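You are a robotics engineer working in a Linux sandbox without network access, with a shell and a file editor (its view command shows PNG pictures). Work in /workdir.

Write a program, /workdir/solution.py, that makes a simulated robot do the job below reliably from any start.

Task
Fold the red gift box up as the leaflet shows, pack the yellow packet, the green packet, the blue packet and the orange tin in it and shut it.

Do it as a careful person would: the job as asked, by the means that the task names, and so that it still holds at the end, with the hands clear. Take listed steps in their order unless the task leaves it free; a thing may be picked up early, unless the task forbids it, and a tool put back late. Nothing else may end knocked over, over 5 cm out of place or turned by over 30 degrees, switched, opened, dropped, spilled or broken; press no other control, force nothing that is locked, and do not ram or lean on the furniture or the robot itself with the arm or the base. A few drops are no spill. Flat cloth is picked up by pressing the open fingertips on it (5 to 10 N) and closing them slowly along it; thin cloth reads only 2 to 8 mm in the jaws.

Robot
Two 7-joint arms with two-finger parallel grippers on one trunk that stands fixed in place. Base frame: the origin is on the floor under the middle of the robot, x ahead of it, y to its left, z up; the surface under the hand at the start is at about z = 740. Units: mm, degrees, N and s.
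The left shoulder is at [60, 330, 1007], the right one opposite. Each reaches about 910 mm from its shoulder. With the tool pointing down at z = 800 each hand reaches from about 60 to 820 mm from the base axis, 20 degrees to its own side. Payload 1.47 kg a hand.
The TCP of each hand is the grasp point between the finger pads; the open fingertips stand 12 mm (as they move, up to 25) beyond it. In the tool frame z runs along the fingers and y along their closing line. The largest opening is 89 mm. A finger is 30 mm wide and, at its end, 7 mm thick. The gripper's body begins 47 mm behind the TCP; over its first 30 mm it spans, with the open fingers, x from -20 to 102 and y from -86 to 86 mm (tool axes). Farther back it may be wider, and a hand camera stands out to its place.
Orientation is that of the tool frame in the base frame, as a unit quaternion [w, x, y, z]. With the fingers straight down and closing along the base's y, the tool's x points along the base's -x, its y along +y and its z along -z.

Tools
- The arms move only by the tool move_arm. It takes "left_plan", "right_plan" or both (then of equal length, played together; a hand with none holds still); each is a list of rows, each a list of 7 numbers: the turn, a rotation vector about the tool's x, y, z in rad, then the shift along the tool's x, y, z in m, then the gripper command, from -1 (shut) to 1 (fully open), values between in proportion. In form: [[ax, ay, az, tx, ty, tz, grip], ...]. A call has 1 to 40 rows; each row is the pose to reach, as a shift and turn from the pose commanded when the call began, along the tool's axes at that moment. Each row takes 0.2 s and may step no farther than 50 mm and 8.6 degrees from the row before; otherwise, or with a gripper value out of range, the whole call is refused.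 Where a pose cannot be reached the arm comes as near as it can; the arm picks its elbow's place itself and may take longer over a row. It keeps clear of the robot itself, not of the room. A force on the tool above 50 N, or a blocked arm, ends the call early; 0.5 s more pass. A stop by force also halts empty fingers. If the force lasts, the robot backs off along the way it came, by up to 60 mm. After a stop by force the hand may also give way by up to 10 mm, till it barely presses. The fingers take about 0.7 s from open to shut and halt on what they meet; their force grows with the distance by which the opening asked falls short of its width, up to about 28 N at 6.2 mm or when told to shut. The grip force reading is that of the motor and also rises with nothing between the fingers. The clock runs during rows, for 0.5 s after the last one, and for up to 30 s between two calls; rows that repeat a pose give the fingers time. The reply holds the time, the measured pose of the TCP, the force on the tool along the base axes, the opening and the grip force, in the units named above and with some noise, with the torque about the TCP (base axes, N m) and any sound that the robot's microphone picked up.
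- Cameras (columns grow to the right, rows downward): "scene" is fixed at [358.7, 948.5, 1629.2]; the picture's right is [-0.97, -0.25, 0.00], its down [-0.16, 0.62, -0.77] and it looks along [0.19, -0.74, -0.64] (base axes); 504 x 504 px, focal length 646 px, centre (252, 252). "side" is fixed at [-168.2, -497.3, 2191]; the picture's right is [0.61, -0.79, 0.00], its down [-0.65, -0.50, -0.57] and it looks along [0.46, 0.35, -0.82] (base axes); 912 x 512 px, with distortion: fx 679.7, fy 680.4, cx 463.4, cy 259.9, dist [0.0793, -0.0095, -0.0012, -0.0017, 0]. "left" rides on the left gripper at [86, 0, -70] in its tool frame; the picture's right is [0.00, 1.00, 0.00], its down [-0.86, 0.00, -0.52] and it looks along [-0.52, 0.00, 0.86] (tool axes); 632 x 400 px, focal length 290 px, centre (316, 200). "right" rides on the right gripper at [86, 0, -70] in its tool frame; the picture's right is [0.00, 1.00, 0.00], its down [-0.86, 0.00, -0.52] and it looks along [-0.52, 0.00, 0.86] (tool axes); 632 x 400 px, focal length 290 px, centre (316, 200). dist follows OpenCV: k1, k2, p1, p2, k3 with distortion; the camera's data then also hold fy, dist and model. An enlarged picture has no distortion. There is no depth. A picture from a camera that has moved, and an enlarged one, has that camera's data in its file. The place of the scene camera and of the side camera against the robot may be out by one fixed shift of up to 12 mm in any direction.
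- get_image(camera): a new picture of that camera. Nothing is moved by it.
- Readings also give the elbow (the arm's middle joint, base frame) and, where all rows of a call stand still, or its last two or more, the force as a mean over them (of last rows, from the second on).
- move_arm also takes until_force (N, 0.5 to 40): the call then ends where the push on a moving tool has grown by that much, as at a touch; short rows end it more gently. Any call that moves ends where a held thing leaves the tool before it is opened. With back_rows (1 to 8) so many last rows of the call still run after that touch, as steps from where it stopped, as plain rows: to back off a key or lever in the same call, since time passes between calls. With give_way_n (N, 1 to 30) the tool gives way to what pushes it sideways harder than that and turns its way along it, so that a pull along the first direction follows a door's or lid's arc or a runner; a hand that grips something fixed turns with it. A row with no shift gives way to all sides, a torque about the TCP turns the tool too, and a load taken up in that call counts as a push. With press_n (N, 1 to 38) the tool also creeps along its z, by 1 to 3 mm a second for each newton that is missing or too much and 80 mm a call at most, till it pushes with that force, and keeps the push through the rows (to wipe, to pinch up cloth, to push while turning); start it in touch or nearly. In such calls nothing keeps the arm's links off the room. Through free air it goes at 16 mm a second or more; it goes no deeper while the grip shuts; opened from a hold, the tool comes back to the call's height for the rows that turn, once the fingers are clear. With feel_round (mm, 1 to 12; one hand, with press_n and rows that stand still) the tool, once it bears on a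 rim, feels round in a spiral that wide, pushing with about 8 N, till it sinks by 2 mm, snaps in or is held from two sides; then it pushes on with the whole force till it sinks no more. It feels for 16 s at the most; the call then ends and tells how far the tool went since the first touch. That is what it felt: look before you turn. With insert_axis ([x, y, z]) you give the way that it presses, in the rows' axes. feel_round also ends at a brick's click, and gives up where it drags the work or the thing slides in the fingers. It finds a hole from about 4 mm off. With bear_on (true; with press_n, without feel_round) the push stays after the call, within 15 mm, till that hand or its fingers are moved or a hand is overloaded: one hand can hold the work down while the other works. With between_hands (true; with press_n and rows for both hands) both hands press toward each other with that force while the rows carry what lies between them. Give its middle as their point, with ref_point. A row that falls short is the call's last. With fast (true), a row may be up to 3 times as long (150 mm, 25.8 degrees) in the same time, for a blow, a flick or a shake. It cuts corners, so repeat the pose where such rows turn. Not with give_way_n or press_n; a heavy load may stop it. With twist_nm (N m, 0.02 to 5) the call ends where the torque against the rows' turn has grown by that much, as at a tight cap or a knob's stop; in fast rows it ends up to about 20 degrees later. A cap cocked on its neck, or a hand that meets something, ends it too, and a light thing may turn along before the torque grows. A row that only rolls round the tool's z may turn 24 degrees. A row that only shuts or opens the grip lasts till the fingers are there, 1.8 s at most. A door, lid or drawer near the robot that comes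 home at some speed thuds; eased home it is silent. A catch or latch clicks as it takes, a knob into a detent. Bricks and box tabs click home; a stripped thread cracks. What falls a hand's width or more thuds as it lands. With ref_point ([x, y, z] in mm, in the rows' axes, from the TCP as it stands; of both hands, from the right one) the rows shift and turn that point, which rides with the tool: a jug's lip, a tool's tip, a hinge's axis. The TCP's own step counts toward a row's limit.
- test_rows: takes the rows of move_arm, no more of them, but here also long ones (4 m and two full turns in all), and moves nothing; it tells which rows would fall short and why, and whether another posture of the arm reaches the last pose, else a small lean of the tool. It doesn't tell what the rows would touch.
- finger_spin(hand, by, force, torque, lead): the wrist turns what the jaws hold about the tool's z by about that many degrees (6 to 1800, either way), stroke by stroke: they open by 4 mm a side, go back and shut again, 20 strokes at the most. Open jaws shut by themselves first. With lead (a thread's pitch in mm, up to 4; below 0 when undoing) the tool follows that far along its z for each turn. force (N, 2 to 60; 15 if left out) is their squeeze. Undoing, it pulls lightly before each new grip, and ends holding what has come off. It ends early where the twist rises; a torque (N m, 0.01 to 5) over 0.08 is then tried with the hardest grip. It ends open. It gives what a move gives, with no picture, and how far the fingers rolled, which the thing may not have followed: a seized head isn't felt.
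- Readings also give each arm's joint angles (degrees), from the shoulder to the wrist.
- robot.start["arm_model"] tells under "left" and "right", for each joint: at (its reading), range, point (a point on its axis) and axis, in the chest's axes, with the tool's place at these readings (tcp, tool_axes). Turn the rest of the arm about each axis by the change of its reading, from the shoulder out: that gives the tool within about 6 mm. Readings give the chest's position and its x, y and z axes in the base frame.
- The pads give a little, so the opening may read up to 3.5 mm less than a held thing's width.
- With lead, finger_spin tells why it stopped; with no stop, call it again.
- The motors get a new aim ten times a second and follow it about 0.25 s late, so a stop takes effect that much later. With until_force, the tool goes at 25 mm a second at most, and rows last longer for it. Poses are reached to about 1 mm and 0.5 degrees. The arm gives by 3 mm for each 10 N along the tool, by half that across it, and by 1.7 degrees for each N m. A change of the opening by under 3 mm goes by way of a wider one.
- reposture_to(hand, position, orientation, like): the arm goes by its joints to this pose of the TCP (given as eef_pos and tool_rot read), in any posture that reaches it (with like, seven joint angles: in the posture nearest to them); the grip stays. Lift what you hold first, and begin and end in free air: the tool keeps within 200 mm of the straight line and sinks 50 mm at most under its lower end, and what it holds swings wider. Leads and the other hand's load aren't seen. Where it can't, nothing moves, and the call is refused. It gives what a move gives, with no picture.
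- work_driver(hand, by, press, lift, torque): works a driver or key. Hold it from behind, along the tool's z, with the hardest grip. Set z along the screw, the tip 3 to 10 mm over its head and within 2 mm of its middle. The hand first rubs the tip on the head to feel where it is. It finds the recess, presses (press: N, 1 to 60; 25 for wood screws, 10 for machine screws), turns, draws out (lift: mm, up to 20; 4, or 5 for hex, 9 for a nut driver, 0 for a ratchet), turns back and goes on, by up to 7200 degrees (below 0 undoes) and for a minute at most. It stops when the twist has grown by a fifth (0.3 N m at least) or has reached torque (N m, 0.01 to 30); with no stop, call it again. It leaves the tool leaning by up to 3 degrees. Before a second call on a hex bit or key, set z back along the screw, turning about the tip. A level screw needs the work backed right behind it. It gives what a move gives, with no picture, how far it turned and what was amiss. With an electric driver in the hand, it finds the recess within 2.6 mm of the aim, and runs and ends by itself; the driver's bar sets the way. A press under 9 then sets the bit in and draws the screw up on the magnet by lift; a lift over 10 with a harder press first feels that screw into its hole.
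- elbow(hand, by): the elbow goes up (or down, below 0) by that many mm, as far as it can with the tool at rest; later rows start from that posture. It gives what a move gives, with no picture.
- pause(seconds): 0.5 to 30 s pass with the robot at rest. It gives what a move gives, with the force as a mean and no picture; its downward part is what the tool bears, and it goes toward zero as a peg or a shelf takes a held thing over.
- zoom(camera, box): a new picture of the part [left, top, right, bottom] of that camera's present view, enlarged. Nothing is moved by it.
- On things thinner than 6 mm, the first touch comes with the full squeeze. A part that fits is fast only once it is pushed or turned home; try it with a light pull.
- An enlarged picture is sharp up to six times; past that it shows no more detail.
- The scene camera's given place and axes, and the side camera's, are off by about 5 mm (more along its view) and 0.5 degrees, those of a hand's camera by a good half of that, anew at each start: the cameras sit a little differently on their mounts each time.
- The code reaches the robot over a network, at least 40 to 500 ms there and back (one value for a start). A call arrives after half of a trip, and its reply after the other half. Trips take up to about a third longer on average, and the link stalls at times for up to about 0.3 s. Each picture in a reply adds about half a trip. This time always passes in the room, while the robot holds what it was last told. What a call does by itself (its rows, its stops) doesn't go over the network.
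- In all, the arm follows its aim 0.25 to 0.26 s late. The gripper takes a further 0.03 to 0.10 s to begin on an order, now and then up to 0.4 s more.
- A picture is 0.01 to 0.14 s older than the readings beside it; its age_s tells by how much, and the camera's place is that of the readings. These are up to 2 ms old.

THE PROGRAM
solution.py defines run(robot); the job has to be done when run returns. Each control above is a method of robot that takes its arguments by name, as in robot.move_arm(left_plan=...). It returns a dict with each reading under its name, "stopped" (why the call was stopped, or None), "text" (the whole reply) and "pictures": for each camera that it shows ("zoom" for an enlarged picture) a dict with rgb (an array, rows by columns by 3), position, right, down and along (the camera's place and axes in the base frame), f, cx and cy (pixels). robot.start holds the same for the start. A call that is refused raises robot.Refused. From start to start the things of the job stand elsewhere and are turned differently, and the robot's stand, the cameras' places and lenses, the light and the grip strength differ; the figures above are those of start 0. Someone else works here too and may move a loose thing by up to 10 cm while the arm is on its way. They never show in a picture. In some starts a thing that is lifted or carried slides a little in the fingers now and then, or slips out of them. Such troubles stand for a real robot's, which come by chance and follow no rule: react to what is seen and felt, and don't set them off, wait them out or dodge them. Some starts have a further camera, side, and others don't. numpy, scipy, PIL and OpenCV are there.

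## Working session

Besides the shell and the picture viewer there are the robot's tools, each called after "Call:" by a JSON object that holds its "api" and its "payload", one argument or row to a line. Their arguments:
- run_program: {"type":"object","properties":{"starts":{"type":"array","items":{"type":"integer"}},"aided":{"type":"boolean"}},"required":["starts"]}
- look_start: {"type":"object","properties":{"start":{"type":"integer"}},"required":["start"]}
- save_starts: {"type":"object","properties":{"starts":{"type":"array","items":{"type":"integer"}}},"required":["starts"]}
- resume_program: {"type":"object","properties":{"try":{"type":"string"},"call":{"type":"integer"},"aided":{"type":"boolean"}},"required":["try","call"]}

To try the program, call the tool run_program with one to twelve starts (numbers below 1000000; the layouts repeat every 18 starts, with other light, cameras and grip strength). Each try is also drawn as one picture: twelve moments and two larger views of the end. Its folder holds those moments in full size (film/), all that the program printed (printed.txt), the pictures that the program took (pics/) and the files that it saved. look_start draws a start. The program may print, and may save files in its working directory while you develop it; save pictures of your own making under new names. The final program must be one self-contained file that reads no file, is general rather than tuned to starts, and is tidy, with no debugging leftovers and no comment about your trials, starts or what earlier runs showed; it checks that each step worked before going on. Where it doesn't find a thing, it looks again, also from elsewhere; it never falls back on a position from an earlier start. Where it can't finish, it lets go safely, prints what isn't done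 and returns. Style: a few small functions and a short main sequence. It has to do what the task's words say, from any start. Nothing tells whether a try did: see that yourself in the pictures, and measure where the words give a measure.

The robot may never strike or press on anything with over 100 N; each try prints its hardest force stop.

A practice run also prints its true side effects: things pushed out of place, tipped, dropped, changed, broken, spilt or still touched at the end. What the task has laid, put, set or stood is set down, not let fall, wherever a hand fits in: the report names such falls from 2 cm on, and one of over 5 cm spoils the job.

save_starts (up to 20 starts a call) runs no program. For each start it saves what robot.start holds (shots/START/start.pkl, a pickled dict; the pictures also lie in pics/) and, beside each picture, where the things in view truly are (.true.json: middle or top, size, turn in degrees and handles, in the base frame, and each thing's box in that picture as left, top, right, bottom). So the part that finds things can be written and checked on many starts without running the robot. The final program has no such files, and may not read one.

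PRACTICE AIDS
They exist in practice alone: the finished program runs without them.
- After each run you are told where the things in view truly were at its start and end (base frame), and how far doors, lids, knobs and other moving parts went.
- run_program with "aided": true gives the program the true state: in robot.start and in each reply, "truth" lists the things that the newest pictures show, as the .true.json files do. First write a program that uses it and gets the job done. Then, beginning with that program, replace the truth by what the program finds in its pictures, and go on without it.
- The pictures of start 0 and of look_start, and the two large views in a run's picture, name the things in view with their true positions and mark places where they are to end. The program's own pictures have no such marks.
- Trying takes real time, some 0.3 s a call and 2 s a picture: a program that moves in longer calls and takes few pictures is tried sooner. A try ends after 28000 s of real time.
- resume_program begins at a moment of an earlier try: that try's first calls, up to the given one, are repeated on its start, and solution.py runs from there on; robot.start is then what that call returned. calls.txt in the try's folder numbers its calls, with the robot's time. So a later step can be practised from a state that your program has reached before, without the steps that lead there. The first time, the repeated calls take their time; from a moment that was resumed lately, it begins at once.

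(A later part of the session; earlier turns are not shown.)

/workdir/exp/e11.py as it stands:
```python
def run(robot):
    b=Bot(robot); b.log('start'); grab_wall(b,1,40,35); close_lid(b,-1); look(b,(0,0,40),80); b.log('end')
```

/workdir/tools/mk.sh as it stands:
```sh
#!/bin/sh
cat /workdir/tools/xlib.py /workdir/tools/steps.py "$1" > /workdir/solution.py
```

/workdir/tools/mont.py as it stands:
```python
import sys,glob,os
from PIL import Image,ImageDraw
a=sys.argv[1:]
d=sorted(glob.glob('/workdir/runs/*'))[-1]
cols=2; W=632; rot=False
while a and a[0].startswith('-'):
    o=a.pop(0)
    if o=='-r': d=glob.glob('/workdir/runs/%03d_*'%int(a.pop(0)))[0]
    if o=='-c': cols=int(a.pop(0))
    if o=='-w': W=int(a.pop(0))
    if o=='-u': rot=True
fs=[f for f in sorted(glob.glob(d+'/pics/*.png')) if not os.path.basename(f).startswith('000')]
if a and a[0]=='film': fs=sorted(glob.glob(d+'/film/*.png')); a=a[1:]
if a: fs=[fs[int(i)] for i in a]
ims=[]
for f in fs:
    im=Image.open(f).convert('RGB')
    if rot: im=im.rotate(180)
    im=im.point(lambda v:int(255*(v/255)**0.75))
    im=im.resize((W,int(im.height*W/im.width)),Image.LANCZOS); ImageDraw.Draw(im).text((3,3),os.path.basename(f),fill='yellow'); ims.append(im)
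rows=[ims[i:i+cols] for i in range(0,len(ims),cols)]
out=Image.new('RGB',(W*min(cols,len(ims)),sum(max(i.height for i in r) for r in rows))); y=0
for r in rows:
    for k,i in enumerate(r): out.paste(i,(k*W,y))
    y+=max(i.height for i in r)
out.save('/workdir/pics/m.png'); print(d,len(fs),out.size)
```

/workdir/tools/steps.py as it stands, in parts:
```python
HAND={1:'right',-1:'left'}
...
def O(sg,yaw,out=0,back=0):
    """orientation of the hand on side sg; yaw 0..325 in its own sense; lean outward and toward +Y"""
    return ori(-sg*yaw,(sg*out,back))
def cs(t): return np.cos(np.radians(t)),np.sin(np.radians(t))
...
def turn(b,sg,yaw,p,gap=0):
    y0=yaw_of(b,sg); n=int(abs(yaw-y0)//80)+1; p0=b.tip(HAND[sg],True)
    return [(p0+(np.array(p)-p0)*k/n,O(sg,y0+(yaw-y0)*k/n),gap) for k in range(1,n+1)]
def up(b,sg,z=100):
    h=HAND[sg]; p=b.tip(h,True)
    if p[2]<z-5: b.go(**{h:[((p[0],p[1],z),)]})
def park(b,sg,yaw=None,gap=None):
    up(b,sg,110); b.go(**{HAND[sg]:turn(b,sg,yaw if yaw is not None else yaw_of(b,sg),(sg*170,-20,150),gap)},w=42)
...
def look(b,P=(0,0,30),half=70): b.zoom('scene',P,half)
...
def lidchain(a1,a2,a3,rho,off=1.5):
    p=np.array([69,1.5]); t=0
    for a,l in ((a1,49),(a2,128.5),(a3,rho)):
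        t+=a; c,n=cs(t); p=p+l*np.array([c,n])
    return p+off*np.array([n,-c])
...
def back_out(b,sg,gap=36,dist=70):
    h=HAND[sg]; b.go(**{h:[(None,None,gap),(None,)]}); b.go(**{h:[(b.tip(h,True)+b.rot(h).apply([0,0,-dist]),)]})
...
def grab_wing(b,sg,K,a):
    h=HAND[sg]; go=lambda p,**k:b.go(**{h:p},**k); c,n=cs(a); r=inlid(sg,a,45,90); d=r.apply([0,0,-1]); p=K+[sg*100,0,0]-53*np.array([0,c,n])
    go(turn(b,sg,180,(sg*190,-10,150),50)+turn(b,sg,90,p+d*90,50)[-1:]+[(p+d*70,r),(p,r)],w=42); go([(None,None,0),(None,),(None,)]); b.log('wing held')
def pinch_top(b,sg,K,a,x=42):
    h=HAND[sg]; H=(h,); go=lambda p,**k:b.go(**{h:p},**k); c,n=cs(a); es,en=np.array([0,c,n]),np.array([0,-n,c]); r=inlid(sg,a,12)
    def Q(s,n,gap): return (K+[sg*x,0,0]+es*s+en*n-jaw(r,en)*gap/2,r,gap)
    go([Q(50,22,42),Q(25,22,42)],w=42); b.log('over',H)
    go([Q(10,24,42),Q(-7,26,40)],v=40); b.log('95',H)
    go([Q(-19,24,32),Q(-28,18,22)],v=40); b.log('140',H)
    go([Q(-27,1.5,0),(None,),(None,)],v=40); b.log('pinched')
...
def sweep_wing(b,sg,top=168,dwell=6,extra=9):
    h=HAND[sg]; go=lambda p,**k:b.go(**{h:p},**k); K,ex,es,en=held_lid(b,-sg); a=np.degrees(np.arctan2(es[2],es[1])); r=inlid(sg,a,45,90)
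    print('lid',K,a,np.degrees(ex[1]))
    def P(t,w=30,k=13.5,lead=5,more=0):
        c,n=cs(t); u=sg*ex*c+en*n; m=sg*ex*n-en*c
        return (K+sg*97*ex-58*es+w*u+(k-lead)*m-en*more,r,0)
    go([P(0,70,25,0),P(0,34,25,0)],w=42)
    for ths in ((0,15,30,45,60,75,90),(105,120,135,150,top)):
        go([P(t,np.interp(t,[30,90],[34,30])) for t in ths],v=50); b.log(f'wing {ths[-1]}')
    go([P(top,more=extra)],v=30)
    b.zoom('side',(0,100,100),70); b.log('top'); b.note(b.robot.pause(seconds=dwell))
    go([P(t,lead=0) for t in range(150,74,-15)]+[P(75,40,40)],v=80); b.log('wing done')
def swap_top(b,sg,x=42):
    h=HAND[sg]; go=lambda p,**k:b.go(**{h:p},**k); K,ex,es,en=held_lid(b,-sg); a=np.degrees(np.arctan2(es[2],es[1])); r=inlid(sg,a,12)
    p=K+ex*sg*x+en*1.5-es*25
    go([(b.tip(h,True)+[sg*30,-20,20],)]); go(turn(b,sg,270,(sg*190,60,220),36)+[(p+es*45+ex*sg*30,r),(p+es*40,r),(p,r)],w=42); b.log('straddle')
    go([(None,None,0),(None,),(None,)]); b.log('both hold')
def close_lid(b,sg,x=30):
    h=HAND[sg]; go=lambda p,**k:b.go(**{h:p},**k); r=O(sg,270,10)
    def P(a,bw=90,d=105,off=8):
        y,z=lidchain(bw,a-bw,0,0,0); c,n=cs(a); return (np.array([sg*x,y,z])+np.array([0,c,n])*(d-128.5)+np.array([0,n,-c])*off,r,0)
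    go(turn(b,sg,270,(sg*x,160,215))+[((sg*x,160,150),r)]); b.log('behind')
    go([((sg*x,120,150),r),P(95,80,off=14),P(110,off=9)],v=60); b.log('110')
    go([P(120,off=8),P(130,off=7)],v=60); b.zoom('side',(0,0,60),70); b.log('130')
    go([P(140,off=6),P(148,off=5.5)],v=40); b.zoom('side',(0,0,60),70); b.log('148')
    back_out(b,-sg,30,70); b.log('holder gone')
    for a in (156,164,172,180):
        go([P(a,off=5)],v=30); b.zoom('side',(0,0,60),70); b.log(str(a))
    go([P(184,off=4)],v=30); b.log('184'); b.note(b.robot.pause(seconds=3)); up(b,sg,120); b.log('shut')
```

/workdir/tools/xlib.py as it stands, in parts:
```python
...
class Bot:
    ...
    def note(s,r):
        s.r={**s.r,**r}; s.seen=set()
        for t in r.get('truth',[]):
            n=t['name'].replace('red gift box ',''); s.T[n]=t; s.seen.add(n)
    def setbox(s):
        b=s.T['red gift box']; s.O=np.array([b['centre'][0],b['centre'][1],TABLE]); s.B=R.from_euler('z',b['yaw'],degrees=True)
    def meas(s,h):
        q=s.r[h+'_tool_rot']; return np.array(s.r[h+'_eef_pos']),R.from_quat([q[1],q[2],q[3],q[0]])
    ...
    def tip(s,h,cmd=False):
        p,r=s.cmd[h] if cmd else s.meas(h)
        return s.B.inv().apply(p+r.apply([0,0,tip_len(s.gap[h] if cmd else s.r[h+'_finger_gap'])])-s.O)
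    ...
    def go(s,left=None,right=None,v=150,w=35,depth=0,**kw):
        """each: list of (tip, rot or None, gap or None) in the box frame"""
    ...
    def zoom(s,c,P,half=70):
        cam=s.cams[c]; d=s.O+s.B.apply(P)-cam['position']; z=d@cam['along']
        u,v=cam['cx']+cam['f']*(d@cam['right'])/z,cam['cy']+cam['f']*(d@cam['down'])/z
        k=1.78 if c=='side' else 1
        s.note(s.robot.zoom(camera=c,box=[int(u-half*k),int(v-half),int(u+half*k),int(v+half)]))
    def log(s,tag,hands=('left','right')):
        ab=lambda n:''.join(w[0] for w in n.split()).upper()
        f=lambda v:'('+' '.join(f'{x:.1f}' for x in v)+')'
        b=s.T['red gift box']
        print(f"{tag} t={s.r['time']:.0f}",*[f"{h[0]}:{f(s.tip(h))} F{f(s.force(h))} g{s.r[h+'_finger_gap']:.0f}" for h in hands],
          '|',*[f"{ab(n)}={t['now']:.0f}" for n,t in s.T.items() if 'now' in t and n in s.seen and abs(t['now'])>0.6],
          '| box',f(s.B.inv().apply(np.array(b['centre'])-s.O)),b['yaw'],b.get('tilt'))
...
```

View /workdir/pics/m.png

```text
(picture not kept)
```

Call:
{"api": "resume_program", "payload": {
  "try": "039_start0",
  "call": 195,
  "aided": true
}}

```text
start 0: the program ran to its end; ended at 501 s after 24 calls; force stops 0; side effects: none; picture: runs/040_start0/film.png
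truly, at the start (base frame, mm): red gift box middle [554.0, 146.0, 741.0], turned -91.0 degrees; yellow packet middle [700.0, -90.0, 749.0], turned -161.0 degrees; red gift box inside top [556.0, 146.0, 743.0], turned -91.0 degrees; green packet middle [490.0, -92.0, 749.0], turned -72.0 degrees; blue packet middle [393.0, -120.0, 749.0], turned 62.0 degrees; orange tin middle [686.0, -182.0, 749.0], turned 95.0 degrees; herb basket middle [519.0, -275.0, 767.0], turned 90.0 degrees; spreader disc middle [414.0, -280.0, 748.0], turned 90.0 degrees; red gift box right front ear middle [457.0, 21.0, 741.0], turned to -0.0 degrees (shut 90.0, open 0.0); riser stem middle [634.0, -285.0, 822.0], turned 90.0 degrees; red gift box right side middle [552.0, 20.0, 741.0], turned to 0.0 degrees (shut 90.0, open 0.0); red gift box left front ear middle [461.0, 273.0, 741.0], turned to -0.0 degrees (shut 90.0, open 0.0); red gift box wall top middle [433.0, 148.0, 741.0], turned to -0.0 degrees (shut 90.0, open 0.0); red gift box front wall middle [460.0, 147.0, 741.0], turned to -0.0 degrees (shut 90.0, open 0.0); red gift box inner wall middle [405.0, 148.0, 741.0], turned to -0.0 degrees (shut 90.0, open 0.0); red tea plaque middle [384.0, -390.0, 766.0], turned -90.0 degrees
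truly, at the end (base frame, mm): red gift box middle [438.0, 156.0, 741.0], turned -91.0 degrees; yellow packet middle [700.0, -90.0, 749.0], turned -161.0 degrees; red gift box inside top [440.0, 156.0, 743.0], turned -91.0 degrees; green packet middle [490.0, -92.0, 749.0], turned -72.0 degrees; blue packet middle [393.0, -120.0, 749.0], turned 62.0 degrees; orange tin middle [686.0, -182.0, 749.0], turned 95.0 degrees; red gift box right front ear middle [371.0, 85.0, 767.0], turned to 89.6 degrees (shut 90.0, open 0.0); red gift box wall top middle [373.0, 157.0, 792.0], turned to 72.6 degrees (shut 90.0, open 0.0); red gift box right side middle [437.0, 54.0, 766.0], turned to 88.6 degrees (shut 90.0, open 0.0); red gift box inner wall middle [376.0, 157.0, 768.0], turned to 106.2 degrees (shut 90.0, open 0.0); red gift box front wall middle [369.0, 158.0, 766.0], turned to 89.7 degrees (shut 90.0, open 0.0); red gift box left front ear middle [374.0, 230.0, 767.0], turned to 89.6 degrees (shut 90.0, open 0.0); red gift box left side middle [440.0, 259.0, 766.0], turned to 88.5 degrees (shut 90.0, open 0.0); red gift box right back ear middle [504.0, 81.0, 767.0], turned to 87.3 degrees (shut 90.0, open 0.0); red gift box left back ear middle [507.0, 230.0, 767.0], turned to 86.1 degrees (shut 90.0, open 0.0); red gift box left lid wing middle [565.0, 252.0, 839.0], turned to 88.2 degrees (shut 90.0, open 0.0)
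truly, parts that move: red gift box right front ear turns from 90 (shut) to 0 (open) degrees: -0 at the start, -0 to 89.6 on the way, 89.6 at the end; red gift box right side turns from 90 (shut) to 0 (open) degrees: 0 at the start, 0 to 88.7 on the way, 88.6 at the end; red gift box left front ear turns from 90 (shut) to 0 (open) degrees: -0 at the start, -0 to 89.6 on the way, 89.6 at the end; red gift box wall top turns from 90 (shut) to 0 (open) degrees: -0 at the start, -0 to 75.7 on the way, 72.6 at the end; red gift box front wall turns from 90 (shut) to 0 (open) degrees: -0 at the start, -0 to 89.8 on the way, 89.7 at the end; red gift box inner wall turns from 90 (shut) to 0 (open) degrees: -0 at the start, -0 to 106.3 on the way, 106.2 at the end; red gift box lid flap turns from 90 (shut) to 0 (open) degrees: 106 at the start, 55 to 172 on the way, 104.2 at the end; red gift box lid turns from 90 (shut) to 0 (open) degrees: 27.9 at the start, 22.2 to 46.9 on the way, 22.2 at the end
```

```bash
cd /workdir; tools/lg | cut -c1-220
```

```text
/workdir/runs/040_start0
start t=468 l:(-195.6 42.8 184.2) F(-0.3 -0.1 -0.1) g0 r:(183.0 47.1 218.7) F(-0.2 -0.0 -0.4) g60 | LLW=88 RLW=88 LF=104 L=22 | -91.0 0
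grabbed t=473 r:(40.8 -66.1 24.7) F(0.7 0.8 0.5) g10 | LLW=88 WT=74 IW=106 BW=40 | box (0.0 0.0 2.0) -91.0 0
behind t=480 l:(-28.6 158.6 149.9) F(-0.1 1.4 1.9) g0 r:(40.9 -66.5 24.6) F(0.7 -1.9 0.1) g10 | LLW=88 LF=110 L=26 WT=74 IW=106 | box (0.0 -1.0 2.0) -91.0 0
110 t=483 l:(-31.7 38.2 150.0) F(0.2 1.0 -1.0) g0 r:(40.9 -65.8 24.6) F(0.1 -0.2 0.5) g10 | LLW=88 LF=104 L=22 WT=74 IW=106 | box (0.0 0.0 2.0) -91.0 0
130 t=484 l:(-30.4 5.7 132.7) F(-0.2 -0.0 -0.5) g0 r:(41.0 -65.8 24.6) F(0.5 -1.1 0.2) g10 | LLW=88 LF=104 WT=74 IW=106 | box (0.0 0.0 2.0) -91.0 0
148 t=486 l:(-30.0 -19.6 107.8) F(0.5 0.1 -0.7) g0 r:(41.0 -65.8 24.6) F(-0.2 0.3 -0.3) g10 | LLW=88 WT=74 IW=106 BW=38 | box (0.0 0.0 2.0) -91.0 0
holder gone t=489 l:(-30.2 -19.5 108.0) F(0.8 0.4 0.0) g0 r:(80.8 -66.8 83.0) F(-0.9 0.1 -0.1) g30 | LLW=88 WT=73 IW=106 BW=38 | box (0.0 -1.0 1.0) -91.0 0
156 t=490 l:(-29.8 -28.3 95.0) F(1.0 0.1 -0.7) g0 r:(80.7 -66.7 83.1) F(-0.0 0.3 -1.3) g30 | LLW=88 WT=73 IW=106 BW=38 | box (0.0 -1.0 1.0) -91.0 0
164 t=492 l:(-30.9 -33.5 81.9) F(0.1 1.0 0.1) g0 r:(80.7 -66.7 83.1) F(-0.3 0.3 0.5) g30 | LLW=88 WT=73 IW=106 BW=38 | box (0.0 -1.0 1.0) -91.0 0
172 t=493 l:(-30.3 -37.0 66.8) F(0.5 -0.1 -0.6) g0 r:(80.7 -66.7 83.1) F(-0.0 0.1 -0.2) g30 | LLW=88 WT=73 IW=106 BW=38 | box (0.0 -1.0 1.0) -91.0 0
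180 t=494 l:(-31.1 -37.7 53.7) F(0.1 0.2 0.3) g0 r:(80.7 -66.7 83.1) F(-0.5 0.9 -0.3) g30 | LLW=88 WT=73 IW=106 BW=38 | box (0.0 -1.0 1.0) -91.0 0
184 t=496 l:(-29.4 -38.2 46.0) F(0.1 -0.1 -0.4) g0 r:(80.7 -66.7 83.1) F(-1.4 0.8 0.7) g30 | LLW=88 WT=73 IW=106 BW=38 | box (0.0 -1.0 1.0) -91.0 0
shut t=500 l:(-30.4 -39.0 119.1) F(0.0 -0.1 0.5) g0 r:(80.7 -66.7 83.1) F(0.5 -0.6 0.3) g30 | LLW=88 WT=73 IW=106 BW=38 | box (0.0 -1.0 1.0) -91.0 0
end t=500 l:(-30.4 -39.0 119.1) F(0.0 -0.1 0.5) g0 r:(80.7 -66.7 83.1) F(0.5 -0.6 0.3) g30 | LLW=88 WT=73 IW=106 | box (0.0 -1.0 1.0) -91.0 0
219 500.6 s zoom
19:17:57
```

```bash
cd /workdir; python3 - <<'E'
s=open('tools/steps.py').read()
i=s.index('def close_lid')
s=s[:i]+'''def close_lid(b,sg,x=20):
    h=HAND[sg]; go=lambda p,**k:b.go(**{h:p},**k); r=O(sg,270,10)
    def P(a,bw=90,d=105,off=8):
        y,z=lidchain(bw,a-bw,0,0,0); c,n=cs(a); return (np.array([sg*x,y,z])+np.array([0,c,n])*(d-128.5)+np.array([0,n,-c])*off,r,0)
    def T(bw,l,dy=15):
        y,z=lidchain(bw,l,0,0,0); return ((sg*x,y+dy,z-22),r,0)
    go(turn(b,sg,270,(sg*x,205,200))+[((sg*x,205,125),r)]); b.log('behind')
    go([T(39,22),T(50,27),T(62,30)],v=80); b.log('92')
    go([P(105,75,off=11),P(118,88,off=8)],v=60); b.log('118')
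    go([P(130,off=7)],v=60); b.zoom('side',(0,0,60),70); b.log('130')
    go([P(140,off=6),P(148,off=5.5)],v=40); b.zoom('side',(0,0,60),70); b.log('148')
    back_out(b,-sg,30,70); b.log('holder gone')
    for a in (156,164,172,180):
        go([P(a,off=5)],v=30); b.zoom('side',(0,0,60),70); b.log(str(a))
    go([P(184,off=4)],v=30); b.log('184'); b.note(b.robot.pause(seconds=3)); up(b,sg,120); b.log('shut')
'''
open('tools/steps.py','w').write(s)
E
tools/mk.sh exp/e11.py
```

```text
(no output)
```

Call:
{"api": "resume_program", "payload": {
  "try": "039_start0",
  "call": 195,
  "aided": true
}}

```text
start 0: the program ran to its end; ended at 506 s after 25 calls; force stops 3, the hardest at 56 N; side effects: gift front is still touched; gift inner is still touched; gift lid is still touched; picture: runs/041_start0/film.png
truly, at the start (base frame, mm): red gift box middle [554.0, 146.0, 741.0], turned -91.0 degrees; yellow packet middle [700.0, -90.0, 749.0], turned -161.0 degrees; red gift box inside top [556.0, 146.0, 743.0], turned -91.0 degrees; green packet middle [490.0, -92.0, 749.0], turned -72.0 degrees; blue packet middle [393.0, -120.0, 749.0], turned 62.0 degrees; orange tin middle [686.0, -182.0, 749.0], turned 95.0 degrees; herb basket middle [519.0, -275.0, 767.0], turned 90.0 degrees; spreader disc middle [414.0, -280.0, 748.0], turned 90.0 degrees; red gift box right front ear middle [457.0, 21.0, 741.0], turned to -0.0 degrees (shut 90.0, open 0.0); riser stem middle [634.0, -285.0, 822.0], turned 90.0 degrees; red gift box right side middle [552.0, 20.0, 741.0], turned to 0.0 degrees (shut 90.0, open 0.0); red gift box left front ear middle [461.0, 273.0, 741.0], turned to -0.0 degrees (shut 90.0, open 0.0); red gift box wall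 top middle [433.0, 148.0, 741.0], turned to -0.0 degrees (shut 90.0, open 0.0); red gift box front wall middle [460.0, 147.0, 741.0], turned to -0.0 degrees (shut 90.0, open 0.0); red gift box inner wall middle [405.0, 148.0, 741.0], turned to -0.0 degrees (shut 90.0, open 0.0); red tea plaque middle [384.0, -390.0, 766.0], turned -90.0 degrees
truly, at the end (base frame, mm): red gift box middle [395.0, 112.0, 757.0], turned -67.0 degrees; yellow packet middle [700.0, -90.0, 749.0], turned -161.0 degrees; red gift box inside top [397.0, 112.0, 758.0], turned -67.0 degrees; green packet middle [490.0, -92.0, 749.0], turned -72.0 degrees; blue packet middle [393.0, -120.0, 749.0], turned 62.0 degrees; orange tin middle [686.0, -182.0, 749.0], turned 95.0 degrees; red gift box right front ear middle [364.0, 22.0, 793.0], turned to 89.9 degrees (shut 90.0, open 0.0); red gift box wall top middle [337.0, 92.0, 812.0], turned to 72.8 degrees (shut 90.0, open 0.0); red gift box inner wall middle [339.0, 91.0, 789.0], turned to 106.0 degrees (shut 90.0, open 0.0); red gift box front wall middle [332.0, 88.0, 787.0], turned to 89.8 degrees (shut 90.0, open 0.0); red gift box lid middle [439.0, 139.0, 854.0], turned to 45.2 degrees (shut 90.0, open 0.0); red gift box lid flap middle [394.0, 123.0, 898.0], turned to 94.8 degrees (shut 90.0, open 0.0); red gift box left lid wing middle [386.0, 221.0, 839.0], turned to 88.1 degrees (shut 90.0, open 0.0); red gift box right side middle [435.0, 20.0, 790.0], turned to 88.3 degrees (shut 90.0, open 0.0); red gift box left back ear middle [429.0, 208.0, 770.0], turned to 88.6 degrees (shut 90.0, open 0.0); red gift box back wall middle [464.0, 142.0, 775.0], turned to 78.8 degrees (shut 90.0, open 0.0)
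truly, parts that move: red gift box right front ear turns from 90 (shut) to 0 (open) degrees: -0 at the start, -0 to 89.9 on the way, 89.9 at the end; red gift box right side turns from 90 (shut) to 0 (open) degrees: 0 at the start, 0 to 88.6 on the way, 88.3 at the end; red gift box left front ear turns from 90 (shut) to 0 (open) degrees: -0 at the start, -0 to 89.6 on the way, 89.6 at the end; red gift box wall top turns from 90 (shut) to 0 (open) degrees: -0 at the start, -0 to 74.1 on the way, 72.8 at the end; red gift box front wall turns from 90 (shut) to 0 (open) degrees: -0 at the start, -0 to 90 on the way, 89.8 at the end; red gift box inner wall turns from 90 (shut) to 0 (open) degrees: -0 at the start, -0 to 106.3 on the way, 106 at the end; red gift box left lid wing turns from 90 (shut) to 0 (open) degrees: 88.2 at the start, 88.1 to 88.2 on the way, 88.1 at the end; red gift box right lid wing turns from 90 (shut) to 0 (open) degrees: 88.2 at the start, 83.4 to 88.2 on the way, 83.9 at the end
```

```bash
cd /workdir; tools/lg | cut -c1-220; python3 tools/mont.py -c 3 -w 500 -7 -6 -5 -4 -2 -1
```

```text
/workdir/runs/041_start0
start t=468 l:(-195.6 42.8 184.2) F(-0.3 -0.1 -0.1) g0 r:(183.0 47.1 218.7) F(-0.2 -0.0 -0.4) g60 | LLW=88 RLW=88 LF=104 L=22 WT=74 | -91.0 0
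grabbed t=474 r:(41.1 -66.1 25.8) F(0.1 -0.5 1.3) g10 | LLW=88 WT=74 IW=106 BW=40 | box (0.0 0.0 2.0) -91.0 0
behind t=481 l:(-17.8 203.4 124.2) F(-0.2 0.2 -0.5) g0 r:(41.0 -66.3 25.7) F(1.7 -1.1 5.5) g10 | LLW=88 RLW=88 LF=104 L=22 WT=74 IW=106 | box (0.0 0.0 2.0) -91.0 0
92 t=484 l:(-20.5 100.4 149.6) F(-0.5 -0.1 -0.4) g0 r:(41.0 -66.5 25.6) F(-0.4 -0.1 2.3) g10 | LLW=88 RLW=88 LF=104 L=30 WT=74 IW=106 | box (0.0 0.0 2.0) -91.0 0
118 t=486 l:(-20.5 25.7 145.9) F(-0.3 0.5 0.4) g0 r:(41.0 -66.5 25.6) F(1.7 -1.4 4.6) g10 | LLW=88 RLW=88 LF=104 L=37 WT=74 IW=106 | box (0.0 0.0 2.0) -91.0 0
130 t=487 l:(-22.5 13.5 142.3) F(-4.3 11.9 8.1) g0 r:(41.1 -69.4 25.6) F(3.8 -5.6 3.3) g10 | LLW=88 RLW=86 LF=104 L=45 WT=74 IW=106 BW=80 | box (-1.9 -4.0 3.0) -89.0 1
148 t=489 l:(-25.0 1.2 134.6) F(-9.2 22.0 30.2) g0 r:(41.0 -73.2 25.1) F(5.9 -13.3 4.5) g12 | LLW=88 RLW=83 LF=104 L=57 WT=74 IW=106 BW=74 | box (-4.8 -10.1 3.0) -86.0 2
holder gone t=492 l:(-20.6 -11.9 117.6) F(0.1 7.6 10.6) g0 r:(80.4 -74.8 74.7) F(-1.5 -6.0 -5.9) g32 | LLW=88 RLW=84 LF=94 L=59 WT=73 IW=106 BW=79 | box (40.6 -35.3 32.0) -64.0 14
156 t=493 l:(-20.5 -12.7 114.0) F(-2.5 11.5 24.5) g0 r:(81.9 -75.8 72.9) F(0.4 -7.3 -10.3) g32 | LLW=88 RLW=84 LF=94 L=59 WT=73 IW=106 BW=79 | box (41.6 -35.3 30.0) -64.0 14
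164 t=495 l:(-20.5 -12.5 109.9) F(-5.4 15.0 38.9) g0 r:(83.0 -77.0 70.2) F(2.6 -9.5 -15.5) g32 | LLW=88 RLW=84 LF=94 L=59 WT=73 IW=106 BW=79 | box (42.6 -36.3 29.0) -64.0 13
   ! stopped in row 3 (left hand): the force on the tool passed its limit at 53 N (the readings are from after the stop); the commanded pose is now the mea
172 t=496 l:(-21.1 -9.5 108.0) F(-2.1 0.4 4.0) g0 r:(84.3 -78.6 68.8) F(1.4 -1.6 -0.7) g32 | LLW=88 RLW=84 LF=94 L=55 WT=73 IW=106 BW=82 | box (43.7 -38.2 27.0) -65.0 12
   ! stopped in row 10 (left hand): the force on the tool passed its limit at 56 N (the readings are from after the stop); the commanded pose is now the me
180 t=499 l:(-18.6 -6.5 96.5) F(-0.1 2.1 2.7) g0 r:(87.5 -82.9 60.7) F(0.8 -1.8 -1.4) g31 | LLW=88 RLW=84 LF=95 L=55 WT=73 IW=106 BW=82 | box (44.7 -41.2 21.0) -66.0 9
   ! stopped in row 10 (left hand): the force on the tool passed its limit at 54 N (the readings are from after the stop); the commanded pose is now the me
184 t=502 l:(-18.7 -7.1 89.3) F(-1.9 0.7 3.5) g0 r:(89.6 -86.9 54.4) F(0.3 -0.7 -0.7) g31 | LLW=88 RLW=84 LF=94 L=54 WT=73 IW=106 BW=82 | box (44.8 -45.2 16.0) -67.0 7
shut t=506 l:(-19.6 -8.1 118.9) F(-0.3 0.9 0.8) g0 r:(89.6 -86.9 53.9) F(0.3 -0.4 0.2) g30 | LLW=88 RLW=84 LF=95 L=45 WT=73 IW=106 BW=79 | box (44.8 -43.2 17.0) -67.0 7
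end t=506 l:(-19.6 -8.1 118.9) F(-0.3 0.9 0.8) g0 r:(89.6 -86.9 53.9) F(0.3 -0.4 0.2) g30 | LLW=88 RLW=84 LF=95 L=45 WT=73 IW=106 BW=79 | box (44.8 -43.2 17.0) -67.0 7
220 506.2 s zoom
19:20:22
/workdir/runs/041_start0 10 (1500, 1562)
```

View /workdir/pics/m.png

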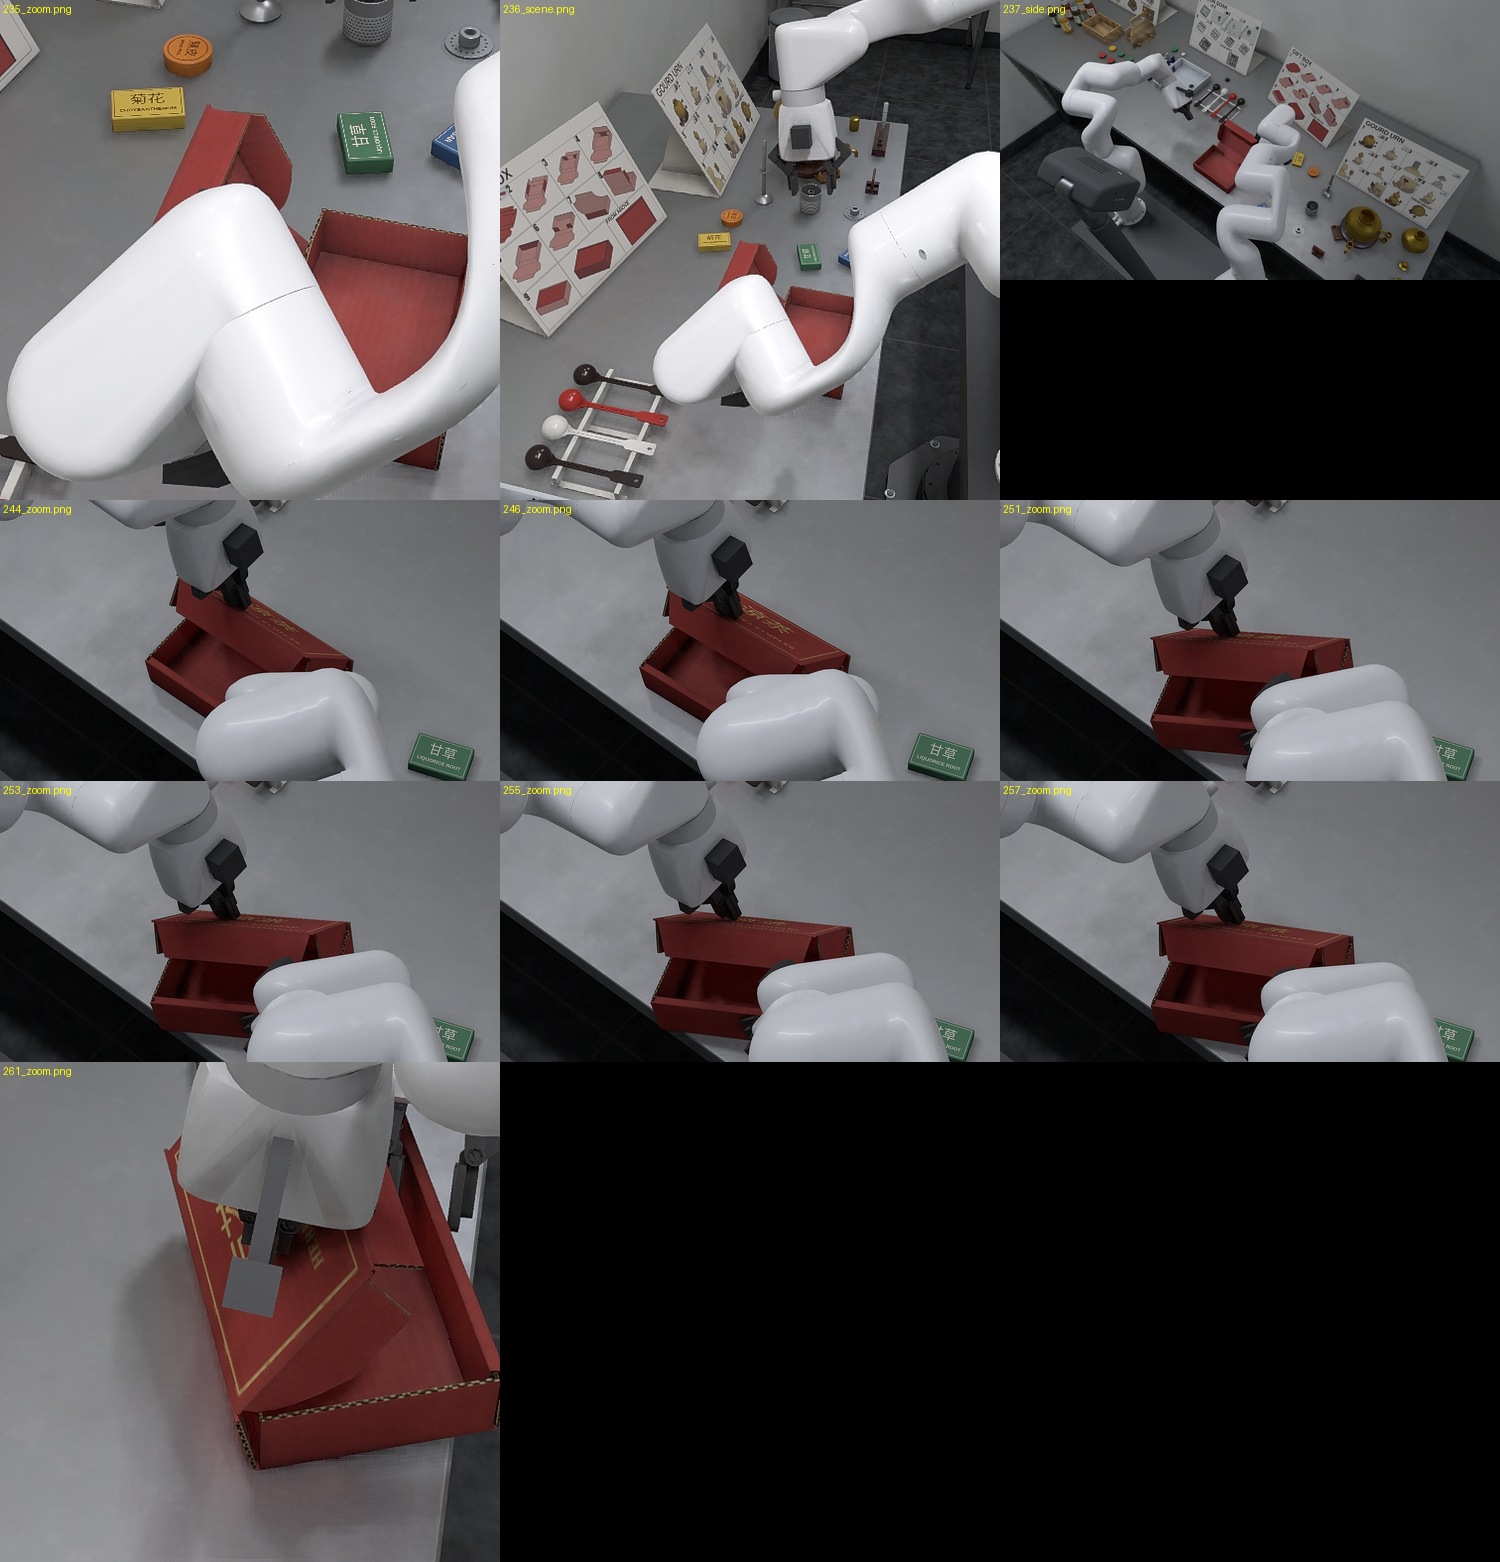

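```bash
cd /workdir; python3 - <<'E'
s=open('tools/steps.py').read()
s+='''def press_ridge(b,sg,x=45,depth=11):
    h=HAND[sg]; go=lambda p,**k:b.go(**{h:p},**k); r=O(sg,270,12,-25); up(b,sg)
    go(turn(b,sg,270,(sg*x,-80,110))+[((sg*x,-63,66),r)],w=42); go([((sg*x,-63,45),)],v=15,until_force=3); b.log('touch',(h,))
    go([(b.tip(h,True)-Z*depth,),(None,)],v=20); b.log('ridge',(h,))
'''
s=s.replace("back_out(b,-sg,30,70); b.log('holder gone')","back_out(b,-sg,0,70); b.log('holder gone')")
s=s.replace("go([P(140,off=6),P(148,off=5.5)],v=40)","go([P(140,off=6),P(146,off=5.5)],v=40)")
open('tools/steps.py','w').write(s)
E
cat > exp/e11.py <<'E'
def run(robot):
    b=Bot(robot); b.log('start'); press_ridge(b,1); close_lid(b,-1); park(b,1); park(b,-1); look(b,(0,0,40),60); b.note(b.robot.pause(seconds=20)); look(b,(0,0,40),60); b.log('end')
E
tools/mk.sh exp/e11.py
```

```text
(no output)
```

Call:
{"api": "resume_program", "payload": {
  "try": "039_start0",
  "call": 195,
  "aided": true
}}

```text
start 0: the program ran to its end; ended at 527 s after 30 calls; force stops 0; side effects: none; picture: runs/042_start0/film.png
truly, at the start (base frame, mm): red gift box middle [554.0, 146.0, 741.0], turned -91.0 degrees; yellow packet middle [700.0, -90.0, 749.0], turned -161.0 degrees; red gift box inside top [556.0, 146.0, 743.0], turned -91.0 degrees; green packet middle [490.0, -92.0, 749.0], turned -72.0 degrees; blue packet middle [393.0, -120.0, 749.0], turned 62.0 degrees; orange tin middle [686.0, -182.0, 749.0], turned 95.0 degrees; herb basket middle [519.0, -275.0, 767.0], turned 90.0 degrees; spreader disc middle [414.0, -280.0, 748.0], turned 90.0 degrees; red gift box right front ear middle [457.0, 21.0, 741.0], turned to -0.0 degrees (shut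 90.0, open 0.0); riser stem middle [634.0, -285.0, 822.0], turned 90.0 degrees; red gift box right side middle [552.0, 20.0, 741.0], turned to 0.0 degrees (shut 90.0, open 0.0); red gift box left front ear middle [461.0, 273.0, 741.0], turned to -0.0 degrees (shut 90.0, open 0.0); red gift box wall top middle [433.0, 148.0, 741.0], turned to -0.0 degrees (shut 90.0, open 0.0); red gift box front wall middle [460.0, 147.0, 741.0], turned to -0.0 degrees (shut 90.0, open 0.0); red gift box inner wall middle [405.0, 148.0, 741.0], turned to -0.0 degrees (shut 90.0, open 0.0); red tea plaque middle [384.0, -390.0, 766.0], turned -90.0 degrees
truly, at the end (base frame, mm): red gift box middle [424.0, 159.0, 741.0], turned -86.0 degrees; yellow packet middle [700.0, -90.0, 749.0], turned -161.0 degrees; red gift box inside top [426.0, 159.0, 743.0], turned -86.0 degrees; green packet middle [490.0, -92.0, 749.0], turned -72.0 degrees; blue packet middle [393.0, -120.0, 749.0], turned 62.0 degrees; orange tin middle [686.0, -182.0, 749.0], turned 95.0 degrees; red gift box left lid wing middle [485.0, 261.0, 840.0], turned to 88.1 degrees (shut 90.0, open 0.0); red gift box right lid wing middle [497.0, 66.0, 840.0], turned to 88.1 degrees (shut 90.0, open 0.0); red gift box left side middle [418.0, 261.0, 766.0], turned to 89.6 degrees (shut 90.0, open 0.0); red gift box right side middle [431.0, 58.0, 766.0], turned to 89.6 degrees (shut 90.0, open 0.0); red gift box lid flap middle [476.0, 162.0, 894.0], turned to 103.3 degrees (shut 90.0, open 0.0); red gift box left back ear middle [487.0, 237.0, 766.0], turned to 86.7 degrees (shut 90.0, open 0.0); red gift box left front ear middle [354.0, 227.0, 766.0], turned to 89.6 degrees (shut 90.0, open 0.0); red gift box right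 back ear middle [496.0, 89.0, 766.0], turned to 87.8 degrees (shut 90.0, open 0.0); red gift box lid middle [509.0, 164.0, 842.0], turned to 53.2 degrees (shut 90.0, open 0.0); red gift box wall top middle [358.0, 155.0, 791.0], turned to 74.1 degrees (shut 90.0, open 0.0)
truly, parts that move: red gift box right front ear turns from 90 (shut) to 0 (open) degrees: -0 at the start, -0 to -0 on the way, -0 at the end; red gift box right side turns from 90 (shut) to 0 (open) degrees: 0 at the start, 0 to 89.6 on the way, 89.6 at the end; red gift box left front ear turns from 90 (shut) to 0 (open) degrees: -0 at the start, -0 to 90.1 on the way, 89.6 at the end; red gift box wall top turns from 90 (shut) to 0 (open) degrees: -0 at the start, -0 to 74.1 on the way, 74.1 at the end; red gift box front wall turns from 90 (shut) to 0 (open) degrees: -0 at the start, -0 to 90.5 on the way, 89.7 at the end; red gift box inner wall turns from 90 (shut) to 0 (open) degrees: -0 at the start, -0 to 104.8 on the way, 104.7 at the end; red gift box left lid wing turns from 90 (shut) to 0 (open) degrees: 88.2 at the start, 88.1 to 88.2 on the way, 88.1 at the end; red gift box right lid wing turns from 90 (shut) to 0 (open) degrees: 88.2 at the start, 88.1 to 88.2 on the way, 88.1 at the end
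```

```bash
cd /workdir; tools/lg | cut -c1-220; python3 tools/mont.py -c 3 -w 450 3 4 5 6 8 9
```

```text
/workdir/runs/042_start0
start t=468 l:(-195.6 42.8 184.2) F(-0.3 -0.1 -0.1) g0 r:(183.0 47.1 218.7) F(-0.2 -0.0 -0.4) g60 | LLW=88 RLW=88 LF=104 L=22 WT=74 | -91.0 0
touch t=473 r:(45.3 -64.3 57.3) F(-0.6 -0.8 0.6) g0 | LLW=88 WT=74 IW=105 BW=40 | box (-0.0 1.0 1.0) -91.0 0
ridge t=474 r:(44.6 -62.7 55.9) F(6.0 -4.6 19.7) g0 | LLW=88 WT=74 IW=105 BW=40 | box (-1.0 1.0 1.0) -91.0 0
behind t=481 l:(-18.3 203.4 124.8) F(-1.1 0.1 -0.9) g0 r:(44.0 -62.4 56.0) F(5.2 -2.1 17.4) g0 | LLW=88 RLW=88 LF=104 L=22 WT=74 IW=105 | box (-1.0 2.0 1.0) -91.0 0
92 t=484 l:(-19.6 101.5 151.5) F(0.6 0.4 0.7) g0 r:(43.8 -62.2 56.1) F(4.8 -3.0 18.1) g0 | LLW=88 RLW=88 LF=104 L=30 WT=74 IW=105 | box (-1.0 2.0 1.0) -91.0 0
118 t=486 l:(-20.0 28.2 145.8) F(0.9 -0.6 0.4) g0 r:(43.7 -62.0 56.2) F(5.3 -2.8 17.4) g0 | LLW=88 RLW=88 LF=104 L=37 WT=74 IW=105 | box (-1.0 2.0 1.0) -91.0 0
130 t=487 l:(-20.7 7.7 134.7) F(-0.6 0.9 0.1) g0 r:(43.7 -62.0 56.2) F(4.3 -3.1 19.3) g0 | LLW=88 RLW=88 LF=104 L=41 WT=74 IW=105 BW=90 | box (-1.0 2.0 1.0) -91.0 0
148 t=489 l:(-21.0 -15.2 113.7) F(-0.5 1.1 0.7) g0 r:(43.6 -62.0 56.2) F(4.0 -3.9 18.1) g0 | LLW=88 RLW=88 LF=104 L=56 WT=74 IW=105 BW=90 | box (-2.0 2.0 1.0) -91.0 0
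holder gone t=491 l:(-20.8 -14.8 113.7) F(-0.2 0.9 0.8) g0 r:(59.6 -94.9 106.0) F(-0.4 0.3 -0.2) g0 | LLW=88 RLW=88 LF=104 L=54 WT=74 IW=105 BW=90 | box (-0.9 -5.0 1.0) -89.0 0
156 t=492 l:(-20.9 -25.1 98.0) F(-0.8 -0.0 1.5) g0 r:(59.8 -94.2 106.9) F(0.1 -0.2 -0.5) g0 | LLW=88 RLW=88 LF=104 L=64 WT=74 IW=105 BW=90 | box (-1.9 -8.0 1.0) -89.0 0
164 t=494 l:(-19.6 -31.1 83.4) F(-0.2 1.3 1.0) g0 r:(59.8 -94.1 106.9) F(0.4 1.0 -0.5) g0 | LLW=88 RLW=88 LF=104 L=72 WT=74 IW=105 BW=90 | box (-0.8 -11.0 1.0) -88.0 0
172 t=495 l:(-20.4 -34.0 70.0) F(0.8 0.3 1.7) g0 r:(59.8 -94.2 106.9) F(-0.6 -0.5 -0.3) g0 | LLW=88 RLW=88 LF=103 L=80 WT=74 IW=105 BW=90 | box (-1.8 -12.0 1.0) -88.0 0
180 t=497 l:(-18.6 -36.3 55.9) F(-0.8 0.9 1.2) g0 r:(59.8 -94.2 106.9) F(-0.8 -0.1 0.1) g0 | LLW=88 RLW=88 LF=103 L=89 WT=74 IW=105 BW=90 | box (0.2 -13.0 1.0) -88.0 0
184 t=498 l:(-19.5 -35.3 48.6) F(0.9 -1.4 4.2) g0 r:(59.8 -94.2 106.9) F(0.7 0.0 0.5) g0 | LLW=88 RLW=88 LF=103 L=93 WT=74 IW=105 BW=90 | box (-0.8 -12.0 1.0) -88.0 0
shut t=503 l:(-20.9 -36.2 120.8) F(0.0 -0.3 0.6) g0 r:(59.8 -94.2 106.9) F(-0.7 -0.0 0.4) g0 | LLW=88 RLW=88 LF=103 L=64 WT=74 IW=105 BW=83 | box (-0.8 -14.0 1.0) -87.0 0
end t=527 l:(-169.3 -20.3 152.3) F(0.6 0.2 -0.8) g0 r:(169.1 -20.9 149.1) F(-0.0 0.1 0.8) g0 | LLW=88 RLW=88 LF=103 L=53 WT=74 | box (-2.7 -15.1 1.0) -86.0 0
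225 527.2 s zoom
19:24:23
/workdir/runs/042_start0 6 (1350, 703)
```

View /workdir/pics/m.png

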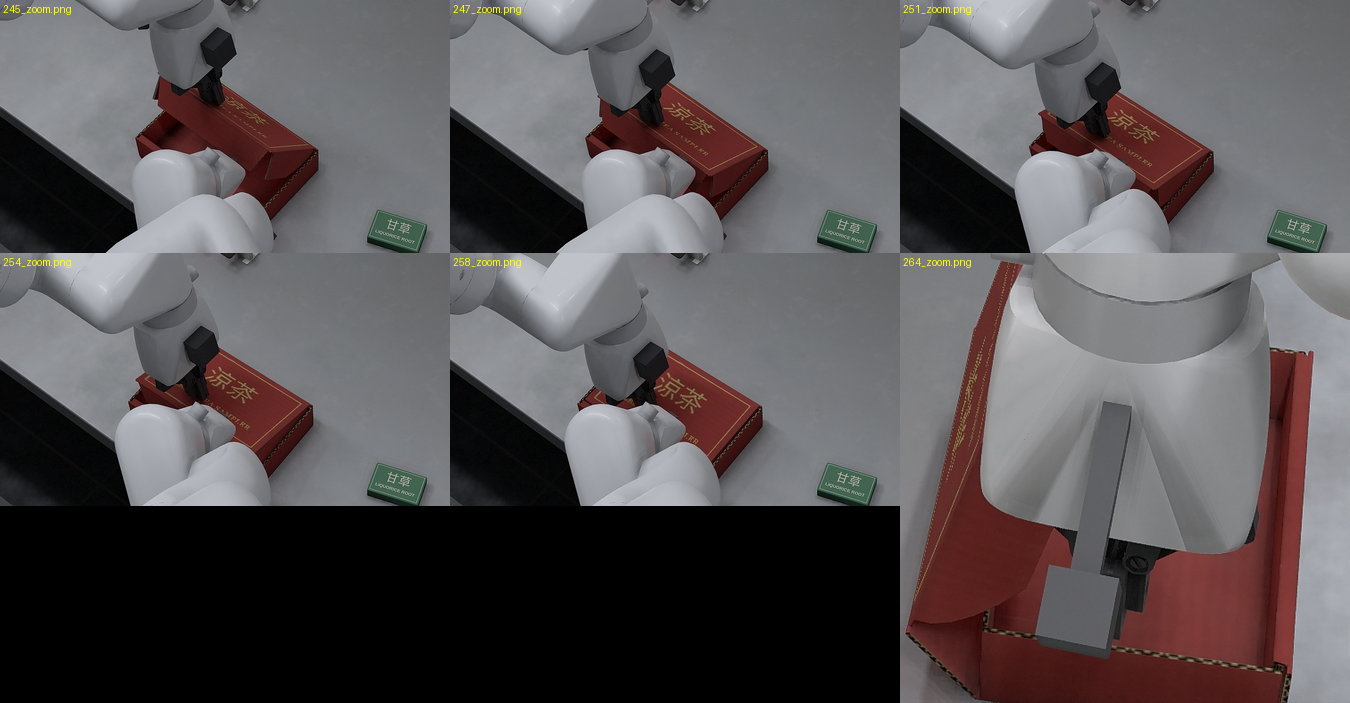

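```bash
cd /workdir
cat > exp/e12.py <<'E'
def run(robot):
    b=Bot(robot); b.log('start')
    def G(a1,a2,a3,gap=0,rho=14):
        y,z=lidchain(a1,a2,a3,rho,0); return ((-10,y,z),O(-1,270,0,90-a1-a2-a3),gap)
    b.go(left=[G(42,22,80),G(54,25,55)],v=100)
    back_out(b,1); K=b.tip('left')+b.B.inv().apply(b.meas('left')[1].apply([0,0,14])); K[0]=0
    grab_wing(b,1,K,79); back_out(b,-1,30,50); pinch_top(b,-1,K,79); back_out(b,1,30,60); sweep_wing(b,1,130); swap_top(b,1); back_out(b,-1,60,50)
    b.go(left=turn(b,-1,90,(-210,60,200),0),w=42); sweep_wing(b,-1,130); b.go(left=[((-200,40,180),)]); back_out(b,1,60,50); b.go(right=[((180,40,220),)]); look(b,(0,100,80),110); b.log('step 8 done')
    b.setbox(); press_ridge(b,1); close_lid(b,-1); b.go(left=[((-250,0,200),)],right=[((200,0,200),)]); look(b,(0,0,40),60); b.note(b.robot.pause(seconds=20)); b.zoom('side',(0,0,40),60); b.log('end')
E
python3 - <<'E'
s=open('tools/steps.py').read()
s=s.replace("(105,120,135,150,top)","np.linspace(105,top,4)").replace("    go([P(top,more=extra)],v=30)\n","").replace("for t in range(150,74,-15)]+[P(75,40,40)]","for t in np.linspace(top-10,60,5)]+[P(60,40,40)]")
open('tools/steps.py','w').write(s)
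E
tools/mk.sh exp/e12.py
```

```text
(no output)
```

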